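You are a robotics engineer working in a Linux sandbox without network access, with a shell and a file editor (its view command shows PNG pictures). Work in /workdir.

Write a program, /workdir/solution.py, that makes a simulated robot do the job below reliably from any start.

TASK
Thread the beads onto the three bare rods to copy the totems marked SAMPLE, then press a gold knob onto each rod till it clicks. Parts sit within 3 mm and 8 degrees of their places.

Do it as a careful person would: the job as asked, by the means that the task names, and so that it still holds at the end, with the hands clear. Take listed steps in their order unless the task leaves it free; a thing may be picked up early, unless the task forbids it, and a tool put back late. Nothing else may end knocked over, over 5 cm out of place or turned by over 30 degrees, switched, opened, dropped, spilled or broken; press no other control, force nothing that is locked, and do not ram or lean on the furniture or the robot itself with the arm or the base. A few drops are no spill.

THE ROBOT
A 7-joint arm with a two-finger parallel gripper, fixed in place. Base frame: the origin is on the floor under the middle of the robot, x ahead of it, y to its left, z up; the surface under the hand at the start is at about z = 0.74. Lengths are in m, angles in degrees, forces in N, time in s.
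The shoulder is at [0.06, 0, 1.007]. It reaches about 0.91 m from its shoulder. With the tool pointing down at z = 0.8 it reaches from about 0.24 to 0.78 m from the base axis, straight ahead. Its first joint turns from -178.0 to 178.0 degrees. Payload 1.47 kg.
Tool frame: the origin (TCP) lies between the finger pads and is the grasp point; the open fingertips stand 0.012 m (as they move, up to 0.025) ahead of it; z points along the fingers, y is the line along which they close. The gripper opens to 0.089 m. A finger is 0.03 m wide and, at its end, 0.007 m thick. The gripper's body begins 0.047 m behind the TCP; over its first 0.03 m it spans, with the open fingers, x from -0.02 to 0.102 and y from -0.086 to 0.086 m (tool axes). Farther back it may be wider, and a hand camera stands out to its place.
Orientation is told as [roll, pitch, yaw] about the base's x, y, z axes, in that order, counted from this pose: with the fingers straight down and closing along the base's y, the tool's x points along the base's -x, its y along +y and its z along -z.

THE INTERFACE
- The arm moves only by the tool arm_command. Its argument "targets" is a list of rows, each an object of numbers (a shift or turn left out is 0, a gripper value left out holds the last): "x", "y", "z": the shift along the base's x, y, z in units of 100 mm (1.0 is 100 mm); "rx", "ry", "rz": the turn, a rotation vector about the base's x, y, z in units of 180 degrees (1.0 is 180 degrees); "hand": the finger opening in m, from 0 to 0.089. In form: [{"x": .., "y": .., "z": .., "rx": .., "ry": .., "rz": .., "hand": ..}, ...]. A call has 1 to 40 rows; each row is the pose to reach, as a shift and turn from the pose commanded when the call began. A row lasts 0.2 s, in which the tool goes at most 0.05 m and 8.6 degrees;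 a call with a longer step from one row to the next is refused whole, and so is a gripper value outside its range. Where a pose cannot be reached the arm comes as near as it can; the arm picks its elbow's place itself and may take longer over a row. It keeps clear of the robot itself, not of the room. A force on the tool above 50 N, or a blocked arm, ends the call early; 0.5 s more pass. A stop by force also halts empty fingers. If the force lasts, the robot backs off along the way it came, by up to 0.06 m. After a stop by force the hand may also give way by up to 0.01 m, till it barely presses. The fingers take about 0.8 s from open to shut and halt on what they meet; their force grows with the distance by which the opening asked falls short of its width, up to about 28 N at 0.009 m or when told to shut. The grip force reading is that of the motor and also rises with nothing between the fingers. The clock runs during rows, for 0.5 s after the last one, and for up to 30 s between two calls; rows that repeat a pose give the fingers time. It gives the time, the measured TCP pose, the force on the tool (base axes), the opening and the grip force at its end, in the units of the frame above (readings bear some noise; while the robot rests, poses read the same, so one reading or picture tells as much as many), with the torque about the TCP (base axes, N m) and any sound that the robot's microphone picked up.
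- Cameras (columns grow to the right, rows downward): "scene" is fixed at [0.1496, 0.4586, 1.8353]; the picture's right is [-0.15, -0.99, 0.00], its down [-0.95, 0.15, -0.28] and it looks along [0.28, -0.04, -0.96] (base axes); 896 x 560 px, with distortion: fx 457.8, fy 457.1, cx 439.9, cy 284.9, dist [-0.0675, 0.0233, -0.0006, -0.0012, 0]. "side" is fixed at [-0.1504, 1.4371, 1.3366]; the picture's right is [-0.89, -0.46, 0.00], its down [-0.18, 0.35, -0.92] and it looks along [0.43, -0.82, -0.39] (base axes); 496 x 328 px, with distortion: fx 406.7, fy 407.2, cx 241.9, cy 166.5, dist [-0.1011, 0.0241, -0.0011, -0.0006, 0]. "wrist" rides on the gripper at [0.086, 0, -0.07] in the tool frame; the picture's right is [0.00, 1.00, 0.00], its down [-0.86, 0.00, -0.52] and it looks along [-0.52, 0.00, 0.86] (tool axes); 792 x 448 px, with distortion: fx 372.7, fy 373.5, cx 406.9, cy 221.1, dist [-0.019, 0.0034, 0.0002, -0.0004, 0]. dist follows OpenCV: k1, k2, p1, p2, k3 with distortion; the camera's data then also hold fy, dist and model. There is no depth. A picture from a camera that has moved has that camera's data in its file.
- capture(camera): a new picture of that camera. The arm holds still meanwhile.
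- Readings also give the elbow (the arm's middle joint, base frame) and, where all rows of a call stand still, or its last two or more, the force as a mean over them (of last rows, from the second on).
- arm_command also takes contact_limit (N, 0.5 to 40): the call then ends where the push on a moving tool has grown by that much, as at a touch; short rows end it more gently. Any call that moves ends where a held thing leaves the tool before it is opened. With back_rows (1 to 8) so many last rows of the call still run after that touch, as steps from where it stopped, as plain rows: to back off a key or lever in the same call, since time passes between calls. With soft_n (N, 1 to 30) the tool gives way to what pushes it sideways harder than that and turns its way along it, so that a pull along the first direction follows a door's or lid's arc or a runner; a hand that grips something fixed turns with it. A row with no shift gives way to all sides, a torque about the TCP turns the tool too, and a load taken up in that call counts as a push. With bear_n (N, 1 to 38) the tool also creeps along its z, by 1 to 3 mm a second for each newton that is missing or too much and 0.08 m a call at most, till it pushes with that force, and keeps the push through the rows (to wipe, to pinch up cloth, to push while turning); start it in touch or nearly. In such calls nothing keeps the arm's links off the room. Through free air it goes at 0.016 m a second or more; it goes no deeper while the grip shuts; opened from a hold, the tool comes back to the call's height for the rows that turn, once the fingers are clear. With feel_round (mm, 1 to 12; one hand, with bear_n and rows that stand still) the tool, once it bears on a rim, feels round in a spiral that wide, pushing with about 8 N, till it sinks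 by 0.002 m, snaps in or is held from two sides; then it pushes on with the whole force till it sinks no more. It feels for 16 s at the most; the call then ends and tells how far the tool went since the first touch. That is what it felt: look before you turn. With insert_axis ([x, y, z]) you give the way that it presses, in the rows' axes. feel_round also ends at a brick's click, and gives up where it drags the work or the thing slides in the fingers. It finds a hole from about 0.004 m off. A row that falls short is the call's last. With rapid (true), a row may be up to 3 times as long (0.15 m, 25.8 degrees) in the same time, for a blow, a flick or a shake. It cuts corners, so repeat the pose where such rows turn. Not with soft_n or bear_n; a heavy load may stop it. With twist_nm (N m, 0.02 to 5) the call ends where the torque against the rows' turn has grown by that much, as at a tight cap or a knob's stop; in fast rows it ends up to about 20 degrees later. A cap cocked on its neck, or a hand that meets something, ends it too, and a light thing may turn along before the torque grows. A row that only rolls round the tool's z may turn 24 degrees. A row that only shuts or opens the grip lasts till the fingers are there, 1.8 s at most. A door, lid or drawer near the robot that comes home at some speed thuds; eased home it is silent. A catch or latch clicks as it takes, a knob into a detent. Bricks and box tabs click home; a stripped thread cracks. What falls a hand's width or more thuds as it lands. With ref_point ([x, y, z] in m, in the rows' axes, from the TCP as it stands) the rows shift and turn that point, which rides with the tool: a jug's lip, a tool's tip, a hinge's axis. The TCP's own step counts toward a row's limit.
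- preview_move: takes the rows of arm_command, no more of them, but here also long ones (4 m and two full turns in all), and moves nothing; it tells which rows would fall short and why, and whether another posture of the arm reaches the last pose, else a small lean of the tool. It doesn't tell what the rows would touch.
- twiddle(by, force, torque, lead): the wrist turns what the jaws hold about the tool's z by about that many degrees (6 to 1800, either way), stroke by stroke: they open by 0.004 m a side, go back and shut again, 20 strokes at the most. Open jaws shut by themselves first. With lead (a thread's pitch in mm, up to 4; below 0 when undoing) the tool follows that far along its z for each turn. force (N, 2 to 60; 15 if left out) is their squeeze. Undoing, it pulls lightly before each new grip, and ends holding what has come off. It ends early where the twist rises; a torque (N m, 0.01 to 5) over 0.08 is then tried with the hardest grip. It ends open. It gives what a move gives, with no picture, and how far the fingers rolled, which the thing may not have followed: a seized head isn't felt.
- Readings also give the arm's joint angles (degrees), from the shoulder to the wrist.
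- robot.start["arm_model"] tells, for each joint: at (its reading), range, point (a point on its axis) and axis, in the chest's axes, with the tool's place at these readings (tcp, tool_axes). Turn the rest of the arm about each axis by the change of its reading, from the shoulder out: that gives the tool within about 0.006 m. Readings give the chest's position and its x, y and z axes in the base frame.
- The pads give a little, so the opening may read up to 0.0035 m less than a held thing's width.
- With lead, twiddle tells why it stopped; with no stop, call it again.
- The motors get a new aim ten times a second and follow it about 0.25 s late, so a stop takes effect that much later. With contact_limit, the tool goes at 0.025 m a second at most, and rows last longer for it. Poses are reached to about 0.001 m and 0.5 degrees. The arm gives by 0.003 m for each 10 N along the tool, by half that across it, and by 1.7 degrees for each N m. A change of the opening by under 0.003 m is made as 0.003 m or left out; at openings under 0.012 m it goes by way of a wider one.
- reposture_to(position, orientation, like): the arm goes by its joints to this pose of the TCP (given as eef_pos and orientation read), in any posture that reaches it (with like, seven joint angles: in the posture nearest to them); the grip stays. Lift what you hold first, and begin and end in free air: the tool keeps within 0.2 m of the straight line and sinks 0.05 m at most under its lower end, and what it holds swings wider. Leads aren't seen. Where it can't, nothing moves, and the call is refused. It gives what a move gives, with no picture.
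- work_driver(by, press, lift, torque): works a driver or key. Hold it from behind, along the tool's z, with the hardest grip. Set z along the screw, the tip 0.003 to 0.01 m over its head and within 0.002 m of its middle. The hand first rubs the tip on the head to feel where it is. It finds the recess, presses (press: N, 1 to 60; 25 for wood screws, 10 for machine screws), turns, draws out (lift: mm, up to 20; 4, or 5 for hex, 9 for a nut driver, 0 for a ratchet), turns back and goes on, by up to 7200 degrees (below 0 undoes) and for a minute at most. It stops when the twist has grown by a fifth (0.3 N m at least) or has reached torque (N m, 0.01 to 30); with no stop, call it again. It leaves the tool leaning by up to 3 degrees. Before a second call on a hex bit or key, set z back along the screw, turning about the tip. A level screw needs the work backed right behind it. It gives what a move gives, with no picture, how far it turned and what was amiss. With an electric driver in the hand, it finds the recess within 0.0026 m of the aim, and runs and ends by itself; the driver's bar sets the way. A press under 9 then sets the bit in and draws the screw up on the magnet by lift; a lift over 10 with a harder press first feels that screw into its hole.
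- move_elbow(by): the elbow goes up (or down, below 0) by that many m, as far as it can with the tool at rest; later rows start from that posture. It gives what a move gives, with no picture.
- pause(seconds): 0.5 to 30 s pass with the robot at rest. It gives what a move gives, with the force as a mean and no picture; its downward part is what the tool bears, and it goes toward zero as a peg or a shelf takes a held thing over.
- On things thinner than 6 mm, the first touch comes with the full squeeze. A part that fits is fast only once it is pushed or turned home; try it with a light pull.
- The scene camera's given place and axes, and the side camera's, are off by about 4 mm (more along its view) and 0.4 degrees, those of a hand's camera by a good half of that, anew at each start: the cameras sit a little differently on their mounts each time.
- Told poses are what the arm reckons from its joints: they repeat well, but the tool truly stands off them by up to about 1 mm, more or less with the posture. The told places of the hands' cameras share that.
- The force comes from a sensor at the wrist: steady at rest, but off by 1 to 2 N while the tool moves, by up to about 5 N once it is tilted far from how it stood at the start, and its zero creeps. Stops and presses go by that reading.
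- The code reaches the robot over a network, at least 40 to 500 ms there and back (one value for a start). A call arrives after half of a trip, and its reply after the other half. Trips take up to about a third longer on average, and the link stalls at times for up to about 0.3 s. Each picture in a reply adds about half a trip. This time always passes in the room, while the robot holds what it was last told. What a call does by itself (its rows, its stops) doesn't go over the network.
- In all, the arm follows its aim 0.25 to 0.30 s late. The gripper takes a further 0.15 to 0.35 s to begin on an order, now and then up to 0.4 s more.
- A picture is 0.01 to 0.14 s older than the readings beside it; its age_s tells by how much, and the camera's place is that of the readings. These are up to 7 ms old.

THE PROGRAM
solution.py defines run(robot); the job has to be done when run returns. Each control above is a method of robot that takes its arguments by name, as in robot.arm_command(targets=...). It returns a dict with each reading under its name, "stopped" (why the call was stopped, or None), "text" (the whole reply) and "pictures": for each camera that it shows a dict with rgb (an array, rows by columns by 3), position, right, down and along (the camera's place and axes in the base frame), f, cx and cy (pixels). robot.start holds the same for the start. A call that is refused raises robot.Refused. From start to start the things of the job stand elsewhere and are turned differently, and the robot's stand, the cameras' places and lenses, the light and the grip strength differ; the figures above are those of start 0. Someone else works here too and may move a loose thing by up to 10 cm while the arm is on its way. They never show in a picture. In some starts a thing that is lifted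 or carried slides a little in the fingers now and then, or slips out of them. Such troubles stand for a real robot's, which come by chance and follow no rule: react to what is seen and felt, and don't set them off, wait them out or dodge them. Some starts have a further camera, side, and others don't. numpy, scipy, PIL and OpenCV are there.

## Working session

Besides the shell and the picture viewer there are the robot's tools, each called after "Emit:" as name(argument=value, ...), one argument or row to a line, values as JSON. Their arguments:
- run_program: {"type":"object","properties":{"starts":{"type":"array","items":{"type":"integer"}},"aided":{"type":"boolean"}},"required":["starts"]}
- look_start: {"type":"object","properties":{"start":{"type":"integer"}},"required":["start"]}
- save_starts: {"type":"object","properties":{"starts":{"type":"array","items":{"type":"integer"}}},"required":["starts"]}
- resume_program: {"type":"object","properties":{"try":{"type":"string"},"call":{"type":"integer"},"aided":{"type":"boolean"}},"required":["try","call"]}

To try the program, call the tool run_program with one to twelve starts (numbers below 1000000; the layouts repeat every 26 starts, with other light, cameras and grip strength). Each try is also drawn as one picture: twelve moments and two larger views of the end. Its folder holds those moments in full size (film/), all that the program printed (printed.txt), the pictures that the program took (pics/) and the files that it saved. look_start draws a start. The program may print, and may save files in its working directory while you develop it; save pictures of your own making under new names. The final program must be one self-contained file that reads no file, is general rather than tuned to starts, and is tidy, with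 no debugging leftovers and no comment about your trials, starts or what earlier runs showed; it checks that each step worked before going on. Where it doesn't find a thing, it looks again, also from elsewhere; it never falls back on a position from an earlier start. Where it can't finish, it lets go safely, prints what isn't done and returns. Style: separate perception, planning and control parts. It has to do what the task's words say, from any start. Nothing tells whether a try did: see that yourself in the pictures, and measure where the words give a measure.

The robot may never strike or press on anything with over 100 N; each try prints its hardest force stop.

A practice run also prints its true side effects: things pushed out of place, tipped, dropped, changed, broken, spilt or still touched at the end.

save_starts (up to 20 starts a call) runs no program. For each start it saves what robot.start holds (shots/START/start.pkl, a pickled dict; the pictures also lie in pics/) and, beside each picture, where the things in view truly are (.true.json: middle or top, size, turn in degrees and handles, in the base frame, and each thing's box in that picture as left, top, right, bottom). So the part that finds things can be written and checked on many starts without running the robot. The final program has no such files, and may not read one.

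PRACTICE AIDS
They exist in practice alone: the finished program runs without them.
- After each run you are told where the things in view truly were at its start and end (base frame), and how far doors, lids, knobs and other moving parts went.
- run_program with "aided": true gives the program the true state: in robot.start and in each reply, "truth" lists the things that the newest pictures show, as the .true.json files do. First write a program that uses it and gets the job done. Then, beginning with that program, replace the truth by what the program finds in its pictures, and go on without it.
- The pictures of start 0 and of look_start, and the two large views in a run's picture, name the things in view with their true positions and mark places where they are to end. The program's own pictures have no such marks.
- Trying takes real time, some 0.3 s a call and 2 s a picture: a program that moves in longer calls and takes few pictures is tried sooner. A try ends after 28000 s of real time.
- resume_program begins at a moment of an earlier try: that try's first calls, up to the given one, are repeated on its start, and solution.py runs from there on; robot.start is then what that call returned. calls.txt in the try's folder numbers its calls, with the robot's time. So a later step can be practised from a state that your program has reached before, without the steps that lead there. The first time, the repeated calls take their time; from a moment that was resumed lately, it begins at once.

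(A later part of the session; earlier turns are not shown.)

```bash
cd /workdir; cat src/24_sample.py src/26_scene.py src/30_planning.py
```

```text
# ======================================================================================
# Perception: reading the sample
# ======================================================================================

STOREY, STOREYS = 0.004, 45  # each bead is a whole number of storeys high
EDGE_WEIGHT = 10  # of a contour point against a pixel of paint
TINGES = {"red": "orange", "yellow": "orange", "orange": "red", "pink": "red"}  # what a neighbour's glow makes of a paint


def storeys(shape):
    return round(shape.height / STOREY)


def centre_on_paint(sample, views):
    """Moves the sample till its rods run down the middle of the painted columns in the pictures."""
    insides = [cv2.distanceTransform(cv2.morphologyEx(np.uint8(view.labels > WHITE), cv2.MORPH_CLOSE, np.ones((7, 7))), cv2.DIST_L2, 5)
               for view in views]
    rods = np.array([[(index - 1) * ROD_SPACING, 0, z] for index in range(3) for z in np.arange(0.005, 0.15, 0.003)])
    for step in (0.004, 0.001):
        shifts = np.array([[x, y, 0] for x in range(-5, 6) for y in range(-5, 6)]) * step
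        headings = sample.heading + np.arange(-5, 6) * step * 700
        points = np.array([replace(sample, heading=heading).place(rods) for heading in headings])[:, None] + shifts[:, None]
        scores = sum(view.lookup(inside, view.project(points)).sum(axis=2) for view, inside in zip(views, insides))
        turn, shift = np.unravel_index(scores.argmax(), scores.shape)
        sample.centre, sample.heading = sample.centre + shifts[shift], headings[turn]


def totem_evidence(view, foot):
    """For each shape and storey, how well a part there suits the picture.

    Gives its pixels in a cut-out, the support for its flanks by edges, and the cut-out's labels.
    """
    frame = view.project(box_corners((-0.03, -0.03, 0.0), (0.03, 0.03, STOREYS * STOREY + KNOB.height)) + foot)
    low, high = np.clip([frame.min(axis=0), frame.max(axis=0)], 0, view.size).astype(int)
    paint = cv2.dilate(view.labels * (view.labels > WHITE), np.ones((3, 3)))  # glossy rims look pale
    labels = np.where((paint > 0) & (view.labels <= WHITE), paint, view.labels)[low[1]:high[1], low[0]:high[0]]
    upward = unit(view.project(foot + UP * 0.1) - view.project(foot))
    masks, support = {}, {}
    for shape in (*BEAD_SHAPES, KNOB):
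        for storey in range(STOREYS + 1):
            _, pixels, normals = view.outline(shape.cloud + foot + UP * storey * STOREY, step=1.5)
            masks[shape, storey] = cv2.fillConvexPoly(np.zeros(np.maximum(labels.shape, 1), np.uint8), np.int32(pixels - low + 0.5), 1) > 0
            flank = (np.abs(normals @ upward) < 0.8) & view.inside(pixels, border=3) & ~view.lookup(view.hidden, pixels)
            offsets = view.edge_offsets((pixels - GLOSS_INSET * normals)[flank], normals[flank], 3) if flank.any() else np.zeros(0)
            support[shape, storey] = np.sum(1.2 - np.fmin(np.abs(offsets), 2.4))
    return masks, support, labels


def read_totem(views, foot, on_hand):
    """The beads of one totem from the bottom up: the stack, ending in a knob, that best explains the pictures.

    Paint counts for its own colour and against all others. White is too like the wall for that, so
    it rests on the edges alone. Kinds that aren't `on_hand` need a little more evidence.
    """
    evidence = [totem_evidence(view, foot) for view in views]

    def merits(shape, storey, above):
        counts, edges = np.zeros(LABEL_COUNT), 0.0
        for masks, support, labels in evidence:
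            visible = masks[shape, storey] & ~masks[above, storey + storeys(shape)] if above else masks[shape, storey]
            counts += np.bincount(labels[visible[:labels.shape[0], :labels.shape[1]]], minlength=LABEL_COUNT)
            edges += EDGE_WEIGHT * support[shape, storey]
        paint, seen = counts[WHITE + 1:].sum(), counts[UNSEEN + 1:].sum()
        if shape is KNOB:
            return {"gold": 2 * counts[GOLDEN].sum() - seen}
        scores = {colour: 2 * counts[LABELS[colour]] - seen for colour in PAINTS} | {"white": -paint}
        for colour, tinge in TINGES.items():
            scores[colour] += 1.5 * min(counts[LABELS[tinge]], 0.4 * counts[LABELS[colour]])
        return {colour: score + edges - len(views) * (40 + 150 * ((colour, shape) not in on_hand)) for colour, score in scores.items()}

    best = {}  # for a shape at a storey, the best stack from there up and its score
    for storey in range(STOREYS, -1, -1):
        best[KNOB, storey] = (merits(KNOB, storey, None)["gold"], [])
        for shape in BEAD_SHAPES:
            options = [(score + best[above, storey + storeys(shape)][0], [(colour, shape)] + best[above, storey + storeys(shape)][1])
                       for above in (*BEAD_SHAPES, KNOB) if (above, storey + storeys(shape)) in best
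                       for colour, score in merits(shape, storey, above).items()]
            if options:
                best[shape, storey] = max(options, key=lambda option: option[0])
    return max((best[shape, 0] for shape in BEAD_SHAPES), key=lambda option: option[0])[1]


def settled_reading(sample, fronts, others, on_hand):
    """Reads the three totems, and corrects the sample's place by their outlines, till the reading stays the same."""
    for _ in range(5):
        stacks = []
        for index in range(3):
            used = sum(sample.stacks[:index] + sample.stacks[index + 1:], [])
            stacks.append(read_totem(fronts, sample.rod(index), Counter(on_hand) - Counter(used)))
        if stacks == sample.stacks:
            break
        sample.stacks = stacks
        fit_to_edges([(view, sample) for view in fronts + others], {sample: np.c_[SLIDING_AND_TURNING, motions(0.003 * UP)]}, (8, 5, 3, 2))
    return sample


def read_sample(sample, fronts, others, on_hand):
    """The sample with its beads. A small error of height misleads, so the best of two readings is taken."""
    centre_on_paint(sample, fronts + others)
    readings = [settled_reading(Plate(at_height(sample.centre, SAMPLE_TOP + lift), sample.heading), fronts, others, on_hand)
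                for lift in (0.0, 0.003)]
    return min(readings, key=lambda reading: sum(misfit(view, reading) for view in fronts))


# ======================================================================================
# Perception: what is known of the scene
# ======================================================================================

SAMPLE_HEIGHT = 0.19  # of the tallest totem that the sample's stand could carry
UNSURE = 2.0  # the doubt at which any new sighting replaces a part


def doubt_of(view, part, error):
    return error + 250 / view.scale(part.centre)


def paint_share(view, part):
    """The share of a part's pixels that has its colour."""
    own = {"gold": GOLDEN, "white": [WHITE, GREY]}.get(part.colour) or [LABELS[part.colour]]
    return view.shares(part.cloud)[own].sum()


def refitted(view, part):
    """A part fitted to the edges about its place, or None if they don't bear it out."""
    new = copy.copy(part)
    reach = max(4, round(0.004 * view.scale(part.centre)))
    if part.shape is KNOB:
        view = view.showing(np.isin(view.labels, GOLDEN) & view.mask([part.cloud], grow=reach))
    fit_to_edges([(view, new)], {new: SLIDING / 4 if part.upright else SLIDING_AND_TURNING / 4}, (reach, 4, 2, 2))
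    return new if misfit(view, new) < 0.8 else None


def shows(view, bead):
    """Tells whether a view shows a bead at its place. Much else looks white, so a white one has to hide all paint."""
    if bead.colour == "white":
        return view.shares(bead.cloud)[WHITE + 1:].sum() < 0.15 and misfit(view, bead) < 1.4
    return paint_share(view, bead) > 0.45


def fit_held(view, grip):
    """Where a part truly sits in the fingers, starting from where it is thought to; also gives the misfit.

    Its weight and a rod can only push it up or down and tip it. A level slide shows just in its size, which
    tells less than the look before the grasp did, so that is believed only where nothing else fits.
    """
    y = view.tool_axes[:, 1]
    fits = []
    for slide, sideways, reaches in ((0.003, 0.0, (10, 6, 4, 3, 2)), (0.008, 0.008, (30, 20, 12, 6, 4, 3, 2))):
        part = grip.carried_to(view.tcp, view.tool_axes)
        freedom = motions(slide * UP, 0.0005 * y, sideways * np.cross(y, UP), np.r_[0, 0, 0, 15 * slide * y],
                          np.r_[0, 0, 0, 0.01 * np.cross(y, part.axis)])
        fit_to_edges([(view, part)], {part: freedom}, reaches)
        fits.append((misfit(view, part) + 30 * sideways, part))
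    log("held", *(f"{error:.2f}" for error, _ in fits), (fits[1][1].centre - fits[0][1].centre) @ np.cross(y, UP) * 1000)
    part = min(fits, key=lambda fit: fit[0])[1]
    return part.held_by(view.tcp, view.tool_axes), misfit(view, part)


class Scene:
    """The table and the things on it, as the pictures have shown them so far."""

    def __init__(self):
        self.light = self.table = self.base = self.sample = None
        self.doubts = {}  # for each loose part, how unsure its place and kind are
        self.failed_grasps = []

    @property
    def parts(self):
        return list(self.doubts)

    def find_fixtures(self, views, spot):
        """Finds the table, the base and the sample; tells whether all were seen."""
        self.light = table_colour(views, spot)
        for view in views:
            view.label_colours(self.light)
        self.table = find_table(views, self.light)
        self.base, self.sample = find_base(views, self.table), find_sample(views, self.table)
        if self.sample:
            centre_on_paint(self.sample, views)
        return bool(self.base and self.sample)

    def loose_part_of(self, view):
        """A view without the sample and the threaded beads."""
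        stand = box_corners(np.r_[-SAMPLE_HALF, TABLE_Z - SAMPLE_TOP], np.r_[SAMPLE_HALF, 0])
        totems = box_corners((-0.12, -0.035, 0), (0.12, 0.035, SAMPLE_HEIGHT))
        clouds = [self.sample.place(stand), self.sample.place(totems)]
        clouds += [part.cloud for index in range(3) for part in self.base.parts(index)]
        return view.without([cloud for cloud in clouds if view.depth(cloud).max() > 0.05])

    def note_parts(self, view):
        """Adds the loose parts that a view shows, and forgets those whose places it shows bare."""
        view = self.loose_part_of(view)
        for part in self.parts:
            if view.shares(part.cloud)[TABLE] > 0.65 and not refitted(view, part):
                del self.doubts[part]
        for part, error in detect_parts(view, self.table):
            rivals = [old for old in self.doubts if np.linalg.norm(old.centre - part.centre) < 0.024]
            if not any(self.stands(old, view, part, error) for old in rivals):
                for old in rivals:
                    del self.doubts[old]
                self.doubts[part] = doubt_of(view, part, error)

    def stands(self, old, view, new, error):
        """Tells whether a known part holds its place against a new sighting. From straight above, some shapes look alike."""
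        if self.doubts[old] >= UNSURE or paint_share(view, old) < 0.3:
            return False
        rival = (old.kind, old.upright) != (new.kind, new.upright) and refitted(view, old)
        return doubt_of(view, new, error) > self.doubts[old] + 0.15 or rival and misfit(view, rival) < error + 0.25

    def distrust_parts(self):
        self.doubts = dict.fromkeys(self.doubts, UNSURE)

    def update(self, view):
        """Takes in a new view. Tells whether the base is still known."""
        known = view.shares(self.base.corners)[TABLE] < 0.2 or self.follow_base(view)
        self.note_parts(view)
        return known

    def confirm(self, view, part):
        """A part as a view from close by shows it, or None if it isn't about there."""
        for old in self.parts:
            if old.kind == part.kind and np.linalg.norm(old.centre - part.centre) < 0.012:
                new = refitted(view, old) or (old if view.shares(old.cloud)[TABLE] < 0.25 else None)
                if new:
                    self.doubts[new] = self.doubts.pop(old)
                return new
        return None

    def calibrate(self, views, reaches):
        """Betters the calibration, so that these views agree on where the beads are."""
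        views, sightings = [self.loose_part_of(view) for view in views], []
        for part in self.parts:
            showing = [view for view in views if view.inside(view.project(part.cloud)).all() and paint_share(view, part) > 0.55]
            if part.shape is not KNOB and part.upright and len(showing) > 1:
                sightings += [(view, part) for view in showing]
        if sightings:
            fit_to_edges(sightings, {part: SLIDING for _, part in sightings}, reaches, views[0].calibration)

    def follow_base(self, *views):
        """Fits the base to new views, also where it has been moved; tells whether it fits.

        A level view tells little of the distance, so there it is first shifted just across the line of sight.
        """
        right, _, along = views[0].axes
        trials = [(self.base, motions(0.002 * right, 0.002 * UP), 1.1)] if along[2] > -0.5 else []
        for guess, freedom, most in trials + [(self.base, SLIDING_AND_TURNING / 4, 1.0), (None, SLIDING_AND_TURNING / 4, 1.0)]:
            guess = guess or find_base(views, self.table)
            if guess:
                heading = self.base.heading + wrap(2 * (guess.heading - self.base.heading)) / 2
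                plate = replace(self.base, centre=at_height(guess.centre, PLATE_TOP), heading=heading)
                fit_to_edges([(view, plate) for view in views], {plate: freedom}, (6, 4, 3, 3))
                log("base", (plate.centre - self.base.centre)[:2] * 1000, min(misfit(view, plate) for view in views))
                if min(misfit(view, plate) for view in views) < most:
                    self.base = plate
                    return True
        return False


# ======================================================================================
# Planning: reach, clearance and routes
# ======================================================================================

UPPER_ARM, UPPER_ARM_KINK = 0.2977, 10.16
FOREARM, FOREARM_KINK = 0.3512, 12.75
FLANGE_TO_TCP, WRIST_OFFSET = 0.247, 0.076
LINK_RADIUS = 0.1
MOST_SWING = 102  # farther to the left, the arm comes near the robot's mast


@dataclass
class Posture:
    """The arm with its elbow up."""
    elbow: np.ndarray
    wrist: np.ndarray
    stretch: float  # from the shoulder to the wrist
    wrist_roll: float
    wrist_bend: float
    hand_roll: float

    @property
    def strain(self):
        """Zero with room to spare, and one at a limit of the reach or of a joint."""
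        return max(0.0, (self.stretch - 0.618) / 0.02, (0.2 - self.stretch) / 0.03, (abs(self.wrist_roll) - 105) / 20,
                   (24 - self.wrist_bend) / 10, (self.wrist_bend - 140) / 10, (abs(self.hand_roll) - 150) / 15,
                   (azimuth(self.wrist) - MOST_SWING + 4) / 14)

    @property
    def feasible(self):
        return self.strain < 1

    @property
    def joint_angles(self):
        outward = level(azimuth(self.wrist))
        upper, fore = (np.degrees(np.arctan2(link @ outward, link[2])) for link in (self.elbow - SHOULDER, self.wrist - self.elbow))
        upper, fore = upper - UPPER_ARM_KINK, fore % 360 + FOREARM_KINK
        return [float(a) for a in (azimuth(self.wrist), upper, 0, fore - upper, self.wrist_roll, self.wrist_bend, self.hand_roll)]


def posture_for(pose):
    x, _, z = pose.axes.T
    wrist = flange = pose.p - FLANGE_TO_TCP * z
    for _ in range(8):
        stretch = np.linalg.norm(wrist - SHOULDER)
        outward, left = unit(wrist - SHOULDER), level(azimuth(wrist) + 90)
        along = min((stretch ** 2 + UPPER_ARM ** 2 - FOREARM ** 2) / (2 * stretch), UPPER_ARM)
        elbow = SHOULDER + along * outward + np.sqrt(max(UPPER_ARM ** 2 - along ** 2, 0)) * np.cross(outward, left)
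        forearm = turned(left * np.radians(FOREARM_KINK)) @ unit(wrist - elbow)
        ahead = unit(forearm - (forearm @ z) * z + 1e-9)
        wrist = (wrist + 3 * (flange - WRIST_OFFSET * ahead)) / 4
    hinge = np.cross(ahead, z)
    wrist_roll = np.degrees(np.arctan2(np.cross(left, hinge) @ forearm, left @ hinge))
    hand_roll = np.degrees(np.arctan2(np.cross(ahead, x) @ z, ahead @ x))
    return Posture(elbow, wrist, stretch, wrist_roll, angle_between(forearm, z), wrap(hand_roll + pose.turn) - pose.turn)


def column(centre, r, low, high):
    """Points on an upright cylinder."""
    heights = np.linspace(low, high, int((high - low) / 0.01) + 2)
    return np.concatenate([circle(r, z, max(6, int(r * 600))) for z in heights]) + at_height(centre, 0)


def slab(plate, half, low, high):
    """Points on the sides and the top of a block that lies along a plate."""
    xs, ys = (np.linspace(-h, h, int(h / 0.006) + 1) for h in half)
    top = np.array([[x, y, 0.0] for x in xs for y in ys])
    rim = top[(np.abs(top[:, :2]) > half - 1e-6).any(axis=1)]
    layers = [top + UP * high] + [rim + UP * z for z in np.arange(low, high, 0.015)]
    return plate.place(np.concatenate(layers) - UP * plate.centre[2])


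@dataclass(eq=False)
class Room:
    """What the arm must keep clear of: points on the things, the table and the wall."""
    points: np.ndarray
    table: Table

    def clearance(self, pose, opening):
        """The least gap, up to 0.05 m, that the hand and the forearm leave."""
        axes, boxes, posture = pose.axes, hand_boxes(opening), posture_for(pose)
        corners = np.array([box_corners(*box) for box in boxes]) @ axes.T + pose.p
        gaps = [0.05, corners[-4:, :, 2].min() - TABLE_Z, self.table.from_wall(corners).min(),
                posture.wrist[2] - LINK_RADIUS - TABLE_Z]
        near = np.all((self.points > corners.min(axis=(0, 1)) - 0.05) & (self.points < corners.max(axis=(0, 1)) + 0.05), axis=1)
        local = ((self.points[near] - pose.p) @ axes)[:, None]
        out = np.maximum(boxes[:, 0] - local, local - boxes[:, 1])
        gaps.append(np.min(np.linalg.norm(np.maximum(out, 0), axis=2) + np.minimum(out.max(axis=2), 0), initial=1.0))
        link = posture.elbow - posture.wrist
        share = np.clip((self.points - posture.wrist) @ link / (link @ link), 0, 1)[:, None]
        gaps.append(np.min(np.linalg.norm(self.points - posture.wrist - share * link, axis=1), initial=1.0) - LINK_RADIUS)
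        return min(gaps)


def camera_pose(position, looking, tilt, twist=0.0):
    """The tool pose that puts the camera at a place, with the fingers toward `looking` and below its view."""
    pose = Pose.headed(position, looking + 180 + twist, tilt)
    return pose.moved_to(position - pose.axes @ CAMERA_SEAT)


def survey_poses(heading, side, shift=0.0):
    """A near and a far sweep that together show the table round this heading."""
    near = [(0.40, 1.10, 25, side * a) for a in (45, 0, -45)]
    far = [(0.56, 1.14, 50, side * a) for a in (-51, -17, 17, 51)]
    return [Pose(around_shoulder(r, min(heading + a + shift, MOST_SWING), z), 0, tilt) for r, z, tilt, a in near + far]


def overview_pose(spot):
    """A view of the table round a spot."""
    r, z, tilt = (0.40, 1.10, 25) if radius(spot) < 0.5 else (0.54, 1.12, 35)
    return Pose(around_shoulder(r, min(azimuth(spot), MOST_SWING), z), 0, tilt)


def calibration_poses(spot, side):
    """Views of one spot from all round."""
    spot = around_shoulder(np.clip(radius(spot), 0.40, 0.52), azimuth(spot), 1.0)
    return [Pose(spot + UP * lift, side * turn, tilt)
            for turn, tilt, lift in ((-135, 0, 0.0), (-45, 10, 0.04), (45, 0, -0.02), (135, -15, 0.03))]


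def sample_poses(sample, room):
    """Level views of the sample's front, the squarest first."""
    poses = []
    for aslant in (0, 15, -15, 30, -30, 42, -42):
        looking = sample.heading + 90 + aslant
        for twist in (0, 15, -15):
            pose = camera_pose(at_height(sample.centre, 1.02) - 0.29 * level(looking), looking, -52, twist)
            if abs(pose.turn) < 150 and posture_for(pose).feasible and room.clearance(pose, 0.0) > 0.025:
                poses.append(pose)
                break
    return poses


def room_of(scene, but=None, rod=None):
    """The room as the scene has it, without one loose part or one of the rods."""
    points = [slab(scene.sample, SAMPLE_HALF, TABLE_Z, SAMPLE_TOP), slab(scene.base, PLATE_HALF, TABLE_Z, PLATE_TOP)]
    points += [part.cloud[::4] for part in scene.parts if part is not but]
    for index in range(3):
        points.append(column(scene.sample.rod(index), 0.03, SAMPLE_TOP, SAMPLE_TOP + SAMPLE_HEIGHT))
        if index != rod:
            height = PLATE_TOP + (scene.base.rod_lengths[index] or SAMPLE_HEIGHT)
            points.append(column(scene.base.rod(index), ROD_RADIUS, PLATE_TOP, height))
            points += [part.cloud[::4] + UP * 0.003 for part in scene.base.parts(index)]
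    return Room(np.concatenate(points), scene.table)
```

```bash
cd /workdir; cat src/32_grasps.py src/40_control.py
```

```text
TRAVEL_HEIGHTS = (0.99, 1.04, 1.09, 1.14)
TABLE_GAP = 0.0015  # under the fingertips when they grip
SIDE_GAP = 0.007  # between an open finger and the part
LOOK_BACK = 0.065  # from where a part gets its last look
NEST = 0.016  # the opening at which a knob's point nests between the fingertips
TURNS = np.arange(-135, 136, 15)


def cheapest(options, judge):
    """Of (effort, option) pairs, the least sum of effort and penalty, and its option; None if all are ruled out."""
    best, least = None, np.inf
    for effort, option in sorted(options, key=lambda pair: pair[0]):
        if effort >= least:
            break
        cost = effort + judge(option)
        if cost < least:
            best, least = option, cost
    return least, best


def hazard(room, poses, opening):
    """A penalty for poses that come close to something or to a limit; infinite if one touches or is out of reach."""
    strain = max(posture_for(pose).strain for pose in poses)
    gap = min(room.clearance(pose, opening) for pose in poses) if strain < 1 else 0.0
    return np.inf if gap < 0.002 else 3 * max(1 - gap / 0.016, 0) ** 2 + strain ** 2


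def effort_of(pose, start):
    return abs(pose.turn) / 200 + abs(pose.turn - start.turn) / 300 + max(abs(pose.turn) - 110, 0) / 50


def raised(pose, z):
    """The pose at a travel height, drawn in as far as the reach demands."""
    for r in np.arange(max(radius(pose.p), 0.26), 0.26, -0.02):
        high = replace(pose, p=around_shoulder(r, azimuth(pose.p), max(z, pose.p[2])))
        if posture_for(high).stretch < 0.625:
            return high
    return replace(pose, p=around_shoulder(0.26, azimuth(pose.p), max(z, pose.p[2])))


def way_between(a, b, step=0.025):
    length, angle = a.span(b)
    return [a.blend(b, share) for share in np.linspace(0, 1, int(max(length / step, angle / 10)) + 2)[1:]]


def plan_route(room, start, goal, opening):
    """Poses that lead from one pose up, over all things and down to another."""
    def judge(route):
        poses = [pose for a, b in zip(route, route[1:]) for pose in way_between(a, b, 0.04)]
        if not all(posture_for(pose).feasible for pose in poses[:-1]):
            return np.inf
        gap = min(room.clearance(pose, opening) for pose in poses)
        return np.inf if gap < 0.005 else 10 * max(1 - gap / 0.035, 0) ** 2

    options = []
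    for z in TRAVEL_HEIGHTS:
        first, last = raised(start, z), raised(goal, z)
        middle = first.blend(last, 0.5)
        plain = [raised(Pose(around_shoulder(np.clip(radius(pose.p), 0.36, 0.52), azimuth(pose.p), pose.p[2]), pose.turn), z)
                 for pose in (first, middle, last)]
        options += [(10 * z + extra, [first, *via, last])
                    for extra, via in ((0, []), (0.7, plain[1:2]), (1.4, plain[::2]))]
    _, route = cheapest(options, judge)
    if not route:
        raise Trouble("no free way leads there")
    return route + [goal]


def opening_for(shape):
    return 2 * (shape.radius + SIDE_GAP)


def grasp_pose(part, heading, tilt):
    """The pose that has a part's waist between the pads, with their lowest corner just over the table."""
    room = part.centre[2] - TABLE_Z - TABLE_GAP + 0.0005
    from_side = min(0.0152, 3 * room / (cosd(tilt) + 3 * abs(sind(tilt))))
    from_tip = (room - from_side * abs(sind(tilt))) / cosd(tilt)
    waist = np.array([np.sign(tilt) * (from_side - 0.0152), 0, fingertip(2 * part.shape.radius) - from_tip])
    pose = Pose.headed(part.centre, heading, tilt)
    return pose.shifted(UP * 0.0005 - pose.axes @ waist)


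def backed_off(pose, by):
    """A pose on the line along which a grasp is approached and left."""
    return pose.shifted(by * unit(UP - pose.axes[:, 2]))


def grasp_hazard(room, grasp, opening):
    """The penalty for a grasp with its approach."""
    near = backed_off(grasp, LOOK_BACK)
    penalty = hazard(room, [grasp, backed_off(grasp, 0.015), backed_off(grasp, 0.04), near], opening)
    return penalty if penalty == np.inf else penalty + hazard(room, way_between(near, raised(near, TRAVEL_HEIGHTS[0])), opening)


def upright_pose(grip, foot, turn):
    """The pose that holds a part upright with its foot at a place."""
    x, y, z = grip.axis
    pose = Pose(foot, turn, np.degrees(np.arctan2(x, -z)), -np.degrees(np.arcsin(y)))
    return pose.shifted(-pose.axes @ grip.foot)


def threading_depth(grip, free_length):
    """How far a held part can go down a rod before the fingers meet the stack or the rod meets the palm."""
    pad = box_corners((-0.0152, 0, -0.01), (0.0152, 0, fingertip(2 * grip.shape.radius)))
    to_stack = free_length - 0.002 + min(((pad - grip.foot) @ grip.axis).min(), 0)
    to_palm = (grip.foot[2] + 0.041) / max(-grip.axis[2], 0.1)
    return float(np.clip(min(to_stack, to_palm), 0.006, SOCKET_DEPTH - 0.002 if grip.shape is KNOB else 0.06))


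def plan_threading(room, grip, base, index, start):
    """The cost of the best way to put a held part on a rod, and its (turn of the hand, depth)."""
    def judge(option):
        turn, depth = option
        poses = [upright_pose(grip, tip + UP * height, turn) for height in (-depth, -depth / 2, 0.0, 0.03, 0.06)]
        return hazard(room, poses, opening_for(grip.shape))

    tip, deepest = base.tip(index), threading_depth(grip, base.free_length(index))
    return cheapest([(effort_of(Pose(tip, turn), start) + 25 * (deepest - depth), (turn, depth))
                     for turn in TURNS for depth in np.unique(np.minimum(deepest, (0.06, 0.04, 0.016)))], judge)


@dataclass
class Grasp:
    """A way to grasp a part: the hand's heading, counted from the part's own, and its tilt."""
    aslant: float
    tilt: float

    def pose(self, part):
        own = azimuth(part.centre) if part.upright else heading_of(-part.axis)
        return grasp_pose(part, own + self.aslant, self.tilt)

    def grip(self, part):
        """The part in the tool frame, with its head toward the hand if either end may be the head."""
        pose = self.pose(part)
        grip = part.held_by(pose.p, pose.axes)
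        return replace(grip, axis=-grip.axis) if part.shape.reversible and grip.axis[2] > 0 else grip


def standing_grasps():
    return [(abs(tilt) / 20 + (tilt < 0) / 4, Grasp(turn, tilt))
            for tilt in (0, 10, -10, 15, 20, -18, 25, 30, 35, 42) for turn in TURNS]


def grasp_effort(scene, pose, start):
    """The effort of going to a grasp; each like one that has failed adds to it."""
    return effort_of(pose, start) + 3 * sum(length < 0.02 and angle < 14 for length, angle in map(pose.span, scene.failed_grasps))


def plan_grasp(scene, part, index, start):
    """The cost of the best grasp for taking a part to a rod, and that grasp."""
    table_room, rod_room = room_of(scene, but=part), room_of(scene, but=part, rod=index)
    onward = {}

    def judge(grasp):
        grip = grasp.grip(part)
        lean = round(np.degrees(np.arctan2(grip.axis[0], -grip.axis[2])))
        if lean not in onward:
            onward[lean] = plan_threading(rod_room, grip, scene.base, index, Pose(grip.centre))[0] if abs(lean) < 75 else np.inf
        return onward[lean] + (onward[lean] < np.inf and grasp_hazard(table_room, grasp.pose(part), opening_for(part.shape)))

    options = standing_grasps() if part.upright else [
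        (abs(tilt - 48) / 15, Grasp(aslant, tilt)) for tilt in (54, 48, 42, 36, 30, 20, 10) for aslant in (0, 180)]
    return cheapest([(effort + grasp_effort(scene, grasp.pose(part), start), grasp) for effort, grasp in options], judge)


def plan_lifting(scene, part, start):
    """The cost of the best grasp for just shifting a part, and that grasp."""
    room = room_of(scene, but=part)
    options = standing_grasps() if part.upright else [
        (abs(tilt) / 20 + abs(aslant) / 8, Grasp(end + aslant, tilt))
        for tilt in (0, 10, -10, 20, -18, 28, 35, 42) for end in (0, 180) for aslant in (0, 15, -15, 30, -30, 45, -45)]
    return cheapest([(effort + grasp_effort(scene, grasp.pose(part), start), grasp) for effort, grasp in options],
                    lambda grasp: grasp_hazard(room, grasp.pose(part), opening_for(part.shape)))


def choose(scene, parts, plan):
    """Of like parts, the one that is easiest to take by a plan, with its grasp; or None."""
    plans = {part: plan(part) for part in parts}
    part = min(parts, key=lambda part: plans[part][0] + scene.doubts[part])
    return plans[part][1] and (part, plans[part][1])


def plan_put_down(scene, grip, tilt, index, start):
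    """A pose that sets a held part down on a free spot, if possible one from where it can be taken to a rod; or None."""
    def judge(pose):
        penalty = grasp_hazard(room, pose, opening_for(grip.shape))
        if penalty == np.inf or index is None:
            return 2 * penalty
        return 2 * penalty + min(plan_grasp(scene, grip.carried_to(pose.p, pose.axes), index, pose)[0], 20)

    room, options = room_of(scene), []
    for r in (0.36, 0.42, 0.48, 0.54):
        for heading in azimuth(scene.table.centre) + np.arange(-70, 71, 10):
            spot = around_shoulder(r, heading, TABLE_Z)
            free = min(np.linalg.norm((room.points - spot)[:, :2], axis=1).min(), scene.table.margin(spot), 0.12)
            for pose in (Pose(spot, turn, tilt) for turn in (-105, -75, 75, 105) if free > 0.045):
                pose = pose.shifted(UP * (TABLE_Z - grip.carried_to(pose.p, pose.axes).cloud[:, 2].min()))
                options.append((2 * np.linalg.norm(pose.p - start.p) + 20 * (0.12 - free) + abs(pose.turn - start.turn) / 300, pose))
    return cheapest(sorted(options, key=lambda option: option[0])[:48], judge)[1]


def pressing_pose(top, turn, tilt):
    """The pose that has the point between the fingertips at a place."""
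    pose = Pose(top, turn, tilt)
    return pose.shifted(-fingertip(NEST) * pose.axes[:, 2])


def plan_pressing(room, top, start):
    """The cost of the most upright way to press down from a place, and its (turn, tilt)."""
    return cheapest([(tilt / 3 + effort_of(Pose(top, turn), start), (turn, tilt)) for tilt in range(0, 41, 4) for turn in TURNS],
                    lambda option: hazard(room, [pressing_pose(top + UP * z, *option) for z in (-0.037, 0.0)], NEST))


def giving_way(axes, force):
    """By how much the arm must be told to go into something to push on it with this force."""
    return axes @ (np.array([0.00015, 0.00015, 0.0003]) * (force @ axes))


# ======================================================================================
# Control
# ======================================================================================

ROW_LENGTH, ROW_ANGLE, MOST_ROWS = 0.045, 8.0, 40


def steps_along(route, step=ROW_LENGTH):
    """The poses, one for each row, that lead along a route with a soft start and stop."""
    poses = []
    for a, b in zip(route, route[1:]):
        length, angle = a.span(b)
        count = int(np.ceil(max(length / step, angle / ROW_ANGLE, 1e-6)))
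        shares = (np.arange(count) + 0.5) / count if count > 1 else []
        poses += [a.blend(b, share) for share in shares] + [b]
    return poses


class Arm:
    """Moves the arm. Rows count from the pose that it was last told, so that is kept track of."""

    def __init__(self, robot):
        self.robot, self.calibration = robot, Calibration(robot.start["arm_model"])
        self.reading, self.sounds = robot.start, ""
        self.pose = Pose(np.array(robot.start["eef_pos"]), -robot.start["joint angles"][6])
        self._adopt_measured_pose()

    @property
    def error(self):
        """The shift and the turn from the tool's pose as read to its true pose."""
        shift, turn = np.split(self.calibration.effects(self.reading["joint angles"], self.reading["eef_pos"])
                               @ self.calibration.errors, 2)
        return shift, turned(turn)

    @property
    def position(self):
        return self.reading["eef_pos"] + self.error[0]

    @property
    def axes(self):
        return self.error[1] @ tool_axes(self.reading)

    @property
    def opening(self):
        return self.reading["gripper_width"]

    @property
    def force(self):
        return np.array(self.reading["ft_force"])

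    @property
    def heard_click(self):
        return "snap" in self.sounds or "click" in self.sounds

    def _call(self, control, **arguments):
        try:
            self.reading = control(**arguments)
        except self.robot.Refused as refusal:
            raise Trouble(str(refusal)) from refusal
        self.sounds += str(self.reading.get("heard", ""))

    def _measured_aim(self):
        """The pose that the arm must have been told, to stand where it does under its load."""
        axes, load = tool_axes(self.reading), self.force * (np.linalg.norm(self.force) > 8)
        return self.reading["eef_pos"] - giving_way(axes, load), axes

    def _adopt_measured_pose(self):
        self.told_p, self.told_axes = self._measured_aim()
        self.pose = Pose.from_axes(self.told_p + self.error[0], self.axes, self.pose.turn)

    def _send(self, poses, hand=None, **options):
        """One call. Tells whether the tool came to its last pose."""
        shift, turn = self.error
        aims = [(pose.p - shift, turn.T @ pose.axes) for pose in poses]
        grip = {} if hand is None else {"hand": float(np.clip(hand, 0.0, FULL_OPENING))}
        rows = [np.r_[(p - self.told_p) * 10, rotation_between(self.told_axes, axes) / np.pi] for p, axes in aims]
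        self._call(self.robot.arm_command, **options,
                   targets=[dict(zip(("x", "y", "z", "rx", "ry", "rz"), row.tolist())) | grip for row in rows])
        (goal_p, goal_axes), (p, axes) = aims[-1], self._measured_aim()
        miss, twist = p - goal_p, rotation_between(goal_axes, axes)
        self.pose = poses[-1]
        if self.reading["stopped"] or np.linalg.norm(miss) > 0.003 or np.linalg.norm(twist) > np.radians(1.5):
            self._adopt_measured_pose()
            return False
        self.told_p, self.told_axes = goal_p + 0.2 * miss, turned(0.2 * twist) @ goal_axes
        return True

    def follow(self, route, hand=None, step=ROW_LENGTH):
        """Goes through free air by these poses."""
        poses = steps_along([self.pose] + route, step) + route[-1:]
        for i in range(0, len(poses), MOST_ROWS):
            part = poses[i:i + MOST_ROWS]
            if self._send(part, hand):
                continue
            nearly = not self.reading["stopped"] and np.linalg.norm(self.pose.p - part[-1].p) < 0.015
            if not (nearly and self._send(steps_along([self.pose, part[-1]]), hand)):
                raise Trouble(self.reading["stopped"] or "the arm fell short of its goal")

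    def feel_to(self, goal, limit, step=0.005):
        """Goes slowly to a pose, and tells whether it came there without a touch."""
        return self._send(steps_along([self.pose, goal], step), contact_limit=limit)

    def push(self, by):
        """Shifts the aim, also where the tool bears on something and so doesn't follow."""
        self._call(self.robot.arm_command, targets=[dict(zip("xyz", (by * 10).tolist()))])
        self.told_p, self.pose = self.told_p + by, self.pose.shifted(by)
        if self.reading["stopped"]:
            self._adopt_measured_pose()
            raise Trouble(self.reading["stopped"])

    def set_fingers(self, opening):
        self._call(self.robot.arm_command, targets=[{"hand": float(min(opening, FULL_OPENING))}])

    def reposture(self, pose):
        """Goes to a pose in the plain posture, with the elbow up and the wrist unwound."""
        orientation = Rotation.from_matrix(pose.axes * [-1, 1, -1]).as_euler("xyz", degrees=True)
        self._call(self.robot.reposture_to, position=pose.p.tolist(), orientation=orientation.tolist(),
                   like=posture_for(pose).joint_angles)
        self.pose = pose
        self._adopt_measured_pose()

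    def raise_elbow(self):
        """The elbow drifts sideways as the arm swings; this brings it back up."""
        if np.linalg.norm(posture_for(self.pose).elbow - self.reading["elbow"]) > 0.05:
            log('ELBOW', np.linalg.norm(posture_for(self.pose).elbow - self.reading["elbow"]), self.reading['joint angles'][2])
            with suppress(Trouble):
                self.reposture(self.pose)
            log('->', np.linalg.norm(posture_for(self.pose).elbow - self.reading["elbow"]), self.reading['joint angles'][2])

    def look(self):
        picture = self.robot.capture(camera="wrist")["pictures"]["wrist"]
        return View(picture, self.calibration, self.reading["joint angles"], self.position, self.axes, self.opening)
```

```bash
cd /workdir; cat src/50_job.py
```

```text
# ======================================================================================
# The job
# ======================================================================================

HOVER = 0.03  # of a held part over the rod's tip while it is lined up
PAD_GIVE = 0.0004  # by which the opening reads less than a held part's width


class Job:
    """The steps of the job, each of which checks its outcome."""

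    def __init__(self, robot):
        self.arm, self.scene = Arm(robot), Scene()
        camera = robot.start["pictures"]["scene"]
        along = np.array(camera["along"])
        self.workplace = camera["position"] + along * (TABLE_Z - camera["position"][2]) / along[2]
        self.grip = None  # the held part, in the tool frame
        self.tilt_at_pick = 0.0

    # ---------------------------------------------------------------- moving and looking

    def look(self):
        view = self.arm.look()
        if self.scene.light is not None:
            view.label_colours(self.scene.light)
        return view

    def past_grip(self, view):
        """A view without the held part."""
        return view.without([self.grip.carried_to(view.tcp, view.tool_axes).cloud]) if self.grip else view

    def route_to(self, goal, hand=None, rod=None, but=None):
        opening = max(self.arm.opening, hand or 0.0)
        return plan_route(room_of(self.scene, but, rod), self.arm.pose, goal, opening)

    def travel(self, goal, hand=None, rod=None):
        length, angle = self.arm.pose.span(goal)
        if length > 0.012 or angle > 10:
            self.arm.follow(self.route_to(goal, hand, rod)[:-1], hand)
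            self.arm.raise_elbow()
        self.arm.follow([goal], hand)

    def hover_over(self, index, height, opening):
        """Brings the fingertips over a rod, as upright as they can be. Gives their (turn, tilt) and the view from there."""
        scene = self.scene
        for _ in range(3):
            point = scene.base.tip(index) + UP * height
            _, lean = plan_pressing(room_of(scene, rod=index), point, self.arm.pose)
            if not lean:
                raise Trouble("the rod is out of reach")
            self.travel(pressing_pose(point, *lean), opening, rod=index)
            view = self.look()
            if not scene.follow_base(view):
                self.find_base_again()
            elif np.linalg.norm(scene.base.tip(index) + UP * height - point) < 0.008:
                return lean, view
        raise Trouble("the base's place stays unsure")

    # ---------------------------------------------------------------- getting to know the scene

    def sweep(self, shift):
        heading = azimuth(self.workplace)
        views = []
        for pose in survey_poses(heading, 1 if azimuth(self.arm.pose.p) > heading else -1, shift):
            if not views:
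                self.arm.follow([raised(self.arm.pose, 1.12)], hand=0.0)
            self.arm.follow([pose])
            self.arm.raise_elbow()
            views.append(self.past_grip(self.look()))
        return views

    def survey(self):
        """Finds the things, calibrates the camera on them and reads the sample."""
        scene, views = self.scene, []
        for shift in (0, 15, -15):
            views += self.sweep(shift)
            if scene.find_fixtures(views, self.workplace):
                break
        else:
            raise Trouble("the base and the sample were not both found")
        fronts = sample_poses(scene.sample, room_of(scene))
        side = 1 if not fronts or fronts[0].turn > 0 else -1
        for pose in calibration_poses(scene.base.centre, side):
            if posture_for(pose).feasible and room_of(scene).clearance(pose, 0.0) > 0.02:
                self.travel(pose)
                views.append(self.look())
        for view in views:
            scene.note_parts(view)
        scene.calibrate(views, (8, 5, 3, 2, 2))
        scene.follow_base(*views)
        log("calibration", self.arm.calibration.errors.round(1).tolist())
        self.read_sample(fronts, views)

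    def read_sample(self, poses, others):
        scene, fronts = self.scene, []
        for pose in poses:
            self.travel(pose)
            fronts.append(self.look())
            on_hand = [part.kind for part in scene.parts]
            earlier, scene.sample = scene.sample, read_sample(scene.sample, fronts[-2:], others, on_hand)
            log("sample", round(scene.sample.centre[2], 4), [[name_of(kind) for kind in stack] for stack in scene.sample.stacks])
            lacking = Counter(sum(scene.sample.stacks, [])) - Counter(on_hand)
            if not lacking or len(fronts) > 2 and earlier.stacks == scene.sample.stacks:
                break
        if not fronts:
            raise Trouble("the sample can't be seen from the front")
        if cosd(scene.base.heading - scene.sample.heading) < 0:
            scene.base.heading += 180
        scene.base.rod_lengths = tuple(height_of(stack) + ROD_SPARE for stack in scene.sample.stacks)

    def search(self, kind):
        """The loose parts of this kind. Where none is known, it looks round the hand, then all over the table."""
        def nearby():
            self.travel(overview_pose(self.arm.position), hand=0.0)
            return [self.look()]

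        for find_views in (list, nearby, *(partial(self.sweep, shift) for shift in (0, 17, -17))):
            for view in find_views():
                self.scene.update(view)
            parts = [part for part in self.scene.parts if part.kind == kind]
            if parts:
                return parts
            log("SEARCH", name_of(kind))
            self.scene.distrust_parts()
        raise Hopeless(f"no loose {name_of(kind)} was found")

    # ---------------------------------------------------------------- taking and setting down

    def check_on(self, part, view):
        """Takes in a view of a part and what is round it, and gives the part as it lies now."""
        if not self.scene.update(view):
            self.find_base_again()
            raise Trouble("the base has been moved")
        seen = self.scene.confirm(view, part)
        if not seen:
            raise Trouble(f"the {name_of(part.kind)} is not where it was")
        return seen

    def find_base_again(self):
        views = self.sweep(0)
        if not self.scene.follow_base(*views):
            raise Trouble("the base was not found again")

    def approach(self, part, grasp):
        """Brings the open fingers round a part, with two looks on the way. Gives the part as it lies."""
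        arm, name, opening = self.arm, name_of(part.kind), opening_for(part.shape)
        planned, views = grasp.pose(part), []
        arm.follow(self.route_to(backed_off(planned, LOOK_BACK), opening)[:-1], opening)
        arm.raise_elbow()
        for by in (LOOK_BACK, 0.036):
            views.append(self.look())
            part = self.check_on(part, views[-1])
            self.scene.calibrate(views, (3, 2))
            pose = grasp.pose(part)
            if planned.span(pose)[1] > 25 or grasp_hazard(room_of(self.scene, but=part), pose, opening) == np.inf:
                raise Trouble(f"the {name} can't be grasped as planned")
            arm.follow([backed_off(pose, by)])
        if not arm.feel_to(pose, 8.0) and np.linalg.norm(arm.position - pose.p) > 0.003:
            raise Trouble(f"the hand met something on its way to the {name}")
        return part

    def pick(self, part, grasp):
        """Grasps a part, checks its width between the fingers and lifts it."""
        arm, scene = self.arm, self.scene
        log("pick", name_of(part.kind), part.centre, "turn", grasp.pose(part).turn, "tilt", grasp.tilt)
        scene.failed_grasps.append(grasp.pose(part))  # till it has worked
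        part = self.approach(part, grasp)
        arm.set_fingers(0.0)
        log("gripped", part.centre, arm.opening, arm.force)
        self.grip = replace(grasp.grip(part), centre=(part.centre - arm.position) @ arm.axes * [1, 0, 1])
        self.tilt_at_pick = grasp.tilt
        del scene.doubts[part]
        square = part.upright or grasp.aslant % 180 == 0
        if square and abs(arm.opening + PAD_GIVE - 2 * part.shape.radius) > 0.0022:
            self.let_go()
            raise Trouble(f"the fingers missed the {name_of(part.kind)}")
        scene.failed_grasps.pop()
        arm.follow([backed_off(grasp.pose(part), LOOK_BACK)])

    def let_go(self):
        self.arm.set_fingers(max(opening_for(self.grip.shape), self.arm.opening + 0.01))
        self.grip = None

    def put_down(self, index=None):
        """Sets the held part on a free spot of the table, from where it can be taken to a rod."""
        arm, grip = self.arm, self.grip
        pose = plan_put_down(self.scene, grip, self.tilt_at_pick, index, arm.pose)
        if not pose:
            raise Trouble("there is no free spot to set the part down")
        log("put down", pose.p, "turn", pose.turn, "tilt", pose.tilt)
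        self.travel(backed_off(pose, LOOK_BACK))
        arm.follow([backed_off(pose, 0.02)])
        arm.feel_to(pose, 5.0)
        self.scene.doubts[grip.carried_to(arm.position, arm.axes)] = UNSURE
        self.let_go()
        arm.follow([backed_off(pose, LOOK_BACK)])

    def fetch(self, kind, index):
        """Takes up a part so that it can go onto a rod. Where all lie awkwardly, one is shifted first."""
        scene = self.scene
        for _ in range(3):
            parts = self.search(kind)
            choice = choose(scene, parts, partial(plan_grasp, scene, index=index, start=self.arm.pose))
            if choice:
                return self.pick(*choice)
            choice = choose(scene, parts, partial(plan_lifting, scene, start=self.arm.pose))
            if not choice:
                break
            self.pick(*choice)
            self.put_down(index)
        raise Trouble(f"there is no way to grasp the {name_of(kind)}")

    # ---------------------------------------------------------------- threading and pressing

    def line_up(self, index):
        """Holds the part over a rod and looks where both truly are. Gives the hand's turn and the depth to go."""
        arm, scene = self.arm, self.scene
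        for _ in range(4):
            _, option = plan_threading(room_of(scene, rod=index), self.grip, scene.base, index, arm.pose)
            if not option:
                raise BadGrip("the part can't be brought onto the rod as it is held")
            turn, depth = option
            hover = upright_pose(self.grip, scene.base.tip(index) + UP * HOVER, turn)
            self.travel(hover, rod=index)
            view = self.look()
            self.grip, error = fit_held(view, self.grip)
            if error > 1.1:
                raise BadGrip("the part has turned in the fingers")
            if not scene.follow_base(self.past_grip(view)):
                self.find_base_again()
                continue
            length, angle = hover.span(upright_pose(self.grip, scene.base.tip(index) + UP * HOVER, turn))
            log("line up", index, "turn", turn, "tilt", hover.tilt, "depth", depth, "fit", error, "off", length * 1000, angle)
            if length < 0.006 and angle < 6:
                return turn, min(depth, threading_depth(self.grip, scene.base.free_length(index)))
        raise Trouble("the part could not be lined up with the rod")

    def sunk(self, index):
        """How far the held part's foot is below a rod's tip."""
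        return self.scene.base.tip(index)[2] - self.grip.carried_to(self.arm.position, self.arm.axes).foot[2]

    def feel_onto(self, index, depth):
        """Lowers the held part step by step, giving way as its chamfer leads it. Tells whether it came that deep."""
        arm = self.arm
        start, unloaded, load, stalls = arm.position, arm.force, np.zeros(3), 0
        for _ in range(20):
            before = self.sunk(index)
            aside = at_height(load, 0) * (np.hypot(*load[:2]) > 0.6)
            down = min(np.interp(load[2], (1.0, 3.0, 6.0), (0.002, 0.0007, 0.0)), max(depth - before, 0.0007))
            arm.push(0.0003 * aside / max(1, np.linalg.norm(aside) / 3) - UP * down)
            load = arm.force - unloaded
            log("step", self.sunk(index) * 1000, load @ np.array([level(arm.pose.heading), level(arm.pose.heading + 90), UP]).T)
            if self.sunk(index) > depth - 0.0005:
                log("entered", _, ((arm.position - start) @ np.array([level(arm.pose.heading), level(arm.pose.heading + 90)]).T * 1000).round(1))
                return True
            stalls = stalls + 1 if load[2] > 3 and self.sunk(index) < before + 0.0003 else 0
            if stalls > 3 or np.hypot(*(arm.position - start)[:2]) > 0.004:
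                break
        return False

    def find_rod(self, index):
        """Gets the held part onto a rod's tip, probing beside the place seen where that fails. Gives the depth to go."""
        arm = self.arm
        for side, spread in ((0, 0.0025), (90, 0.0025), (0, 0.005)):
            turn, depth = self.line_up(index)
            for aside in np.outer((0, spread, -spread), level(arm.pose.heading + side)):
                arm.follow([upright_pose(self.grip, self.scene.base.tip(index) + aside + UP * 0.003, turn)])
                if self.feel_onto(index, min(depth, 0.007)):
                    return depth
                log("NOT IN", self.sunk(index) * 1000)
                arm.follow([arm.pose.shifted(UP * (self.sunk(index) + 0.008))])
            arm.follow([arm.pose.shifted(UP * HOVER)])
        raise BadGrip("the part does not go onto the rod")

    def thread(self, index):
        """Lowers the held part down a rod and lets it go."""
        arm = self.arm
        depth = self.find_rod(index)
        if depth > self.sunk(index) + 0.002:
            arm.feel_to(arm.pose.shifted(UP * (self.sunk(index) - depth)), 8.0)
            log("sunk", not arm.reading["stopped"], self.sunk(index) * 1000, [0, 0, 0])
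        rise = self.sunk(index) + 0.045
        self.let_go()
        arm.follow([arm.pose.shifted(UP * rise)])

    def sees_on_rod(self, kind, index):
        """Tells whether a bead lies on top of a stack. Where one look doesn't show it, it looks from elsewhere."""
        scene = self.scene
        if shows(self.look(), scene.base.topped(index, kind).parts(index)[-1]):
            return True
        log("LOOK AGAIN")
        _, view = self.hover_over(index, 0.05, opening=0.06)
        found = shows(view, scene.base.topped(index, kind).parts(index)[-1])
        if not found:
            scene.note_parts(view)
        return found

    def put_on(self, kind, index, holds):
        """Gets a part of this kind onto a rod; `holds` is the check that it is there."""
        for _ in range(8):
            try:
                if not self.grip:
                    self.fetch(kind, index)
                self.thread(index)
            except Hopeless:
                raise
            except Trouble as trouble:
                log("TROUBLE", trouble)
                over_rod = np.hypot(*(self.arm.position - self.scene.base.rod(index))[:2]) < 0.05
                self.recover(trouble, index)
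                if self.grip or not over_rod:
                    continue
            if holds(kind, index):
                self.scene.base = self.scene.base.topped(index, kind)
                return
        raise Trouble(f"the {name_of(kind)} could not be put on its rod")

    def recover(self, trouble, index):
        """Takes the hand up, and sets down a part that has to be grasped anew."""
        arm = self.arm
        if self.grip and arm.opening < 2 * self.grip.shape.radius - 0.012:
            log("LOST", arm.position)
            self.let_go()
        with suppress(Trouble):
            arm.follow([arm.pose.shifted(UP * 0.05)])
        if self.grip and isinstance(trouble, BadGrip):
            self.put_down(index)

    def bear_down(self, force):
        """Pushes straight down, step by step, till a click is heard or the force is reached."""
        arm = self.arm
        start, unloaded, arm.sounds = arm.position, arm.force, ""
        for _ in range(18):
            load = arm.force - unloaded
            if arm.heard_click or load[2] > force:
                break
            give = 0.0004 * at_height(load, 0) / max(1, np.hypot(*load[:2]) / 5)
            arm.push(at_height(start + give - arm.position, -0.0025))
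        log("pressed", (arm.position - start) * 1000, arm.force - unloaded)

    def press_home(self, kind, index):
        """Presses a knob down, with its point nested between the fingertips, till it clicks.

        Tells whether one is there at all: that is felt, as in a picture a yellow bead may pass for it.
        """
        arm, scene = self.arm, self.scene
        height = kind[1].height - SOCKET_DEPTH
        for force in (24.0, 30.0, 36.0):
            lean, _ = self.hover_over(index, height + 0.02, NEST)
            top = scene.base.tip(index) + UP * height
            arm.follow([pressing_pose(top + UP * 0.004, *lean)])
            touched = not arm.feel_to(pressing_pose(top - UP * 0.017, *lean), 3.0, step=0.002)
            log("press", lean, touched, (arm.position + fingertip(NEST) * arm.axes[:, 2] - top) * 1000, arm.force)
            arm.sounds = ""
            with suppress(Trouble):  # to the robot, a knob that leaves the fingertips is a thing lost
                if touched:
                    self.bear_down(force)
                arm.follow([pressing_pose(top, *lean)], hand=2 * NEST)
            arm.follow([pressing_pose(top + UP * 0.02, *lean)])
            if arm.heard_click or not touched:
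                return touched
        raise Trouble("the knob did not click")

    def run(self):
        """Does the job as far as it can be done, and tells what is left undone."""
        undone = {}

        def attempt(index, step, *arguments):
            try:
                if index not in undone:
                    step(*arguments)
            except Trouble as trouble:
                undone[index] = str(trouble)
                log("GIVEN UP", index, trouble)
                self.come_clear()

        attempt("all", self.survey)
        if not undone:
            far_to_near = sorted(range(3), key=lambda index: -radius(self.scene.base.rod(index)))
            for index in far_to_near:
                for kind in self.scene.sample.stacks[index]:
                    attempt(index, self.put_on, kind, index, self.sees_on_rod)
            for index in far_to_near:
                attempt(index, self.put_on, GOLD_KNOB, index, self.press_home)
        self.come_clear()
        return undone

    def come_clear(self):
        """Sets down whatever is held, and takes the hand up and away from everything."""
        with suppress(Trouble):
            if self.grip:
                self.put_down()
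        with suppress(Trouble):
            self.arm.follow([raised(self.arm.pose, 1.08)])


def run(robot):
    undone = Job(robot).run()
    for index, reason in undone.items():
        print(f"Not done: {dict(enumerate(('left', 'middle', 'right'))).get(index, 'any')} totem: {reason}")
    if not undone:
        print("All three totems are built and their knobs have clicked.")
```

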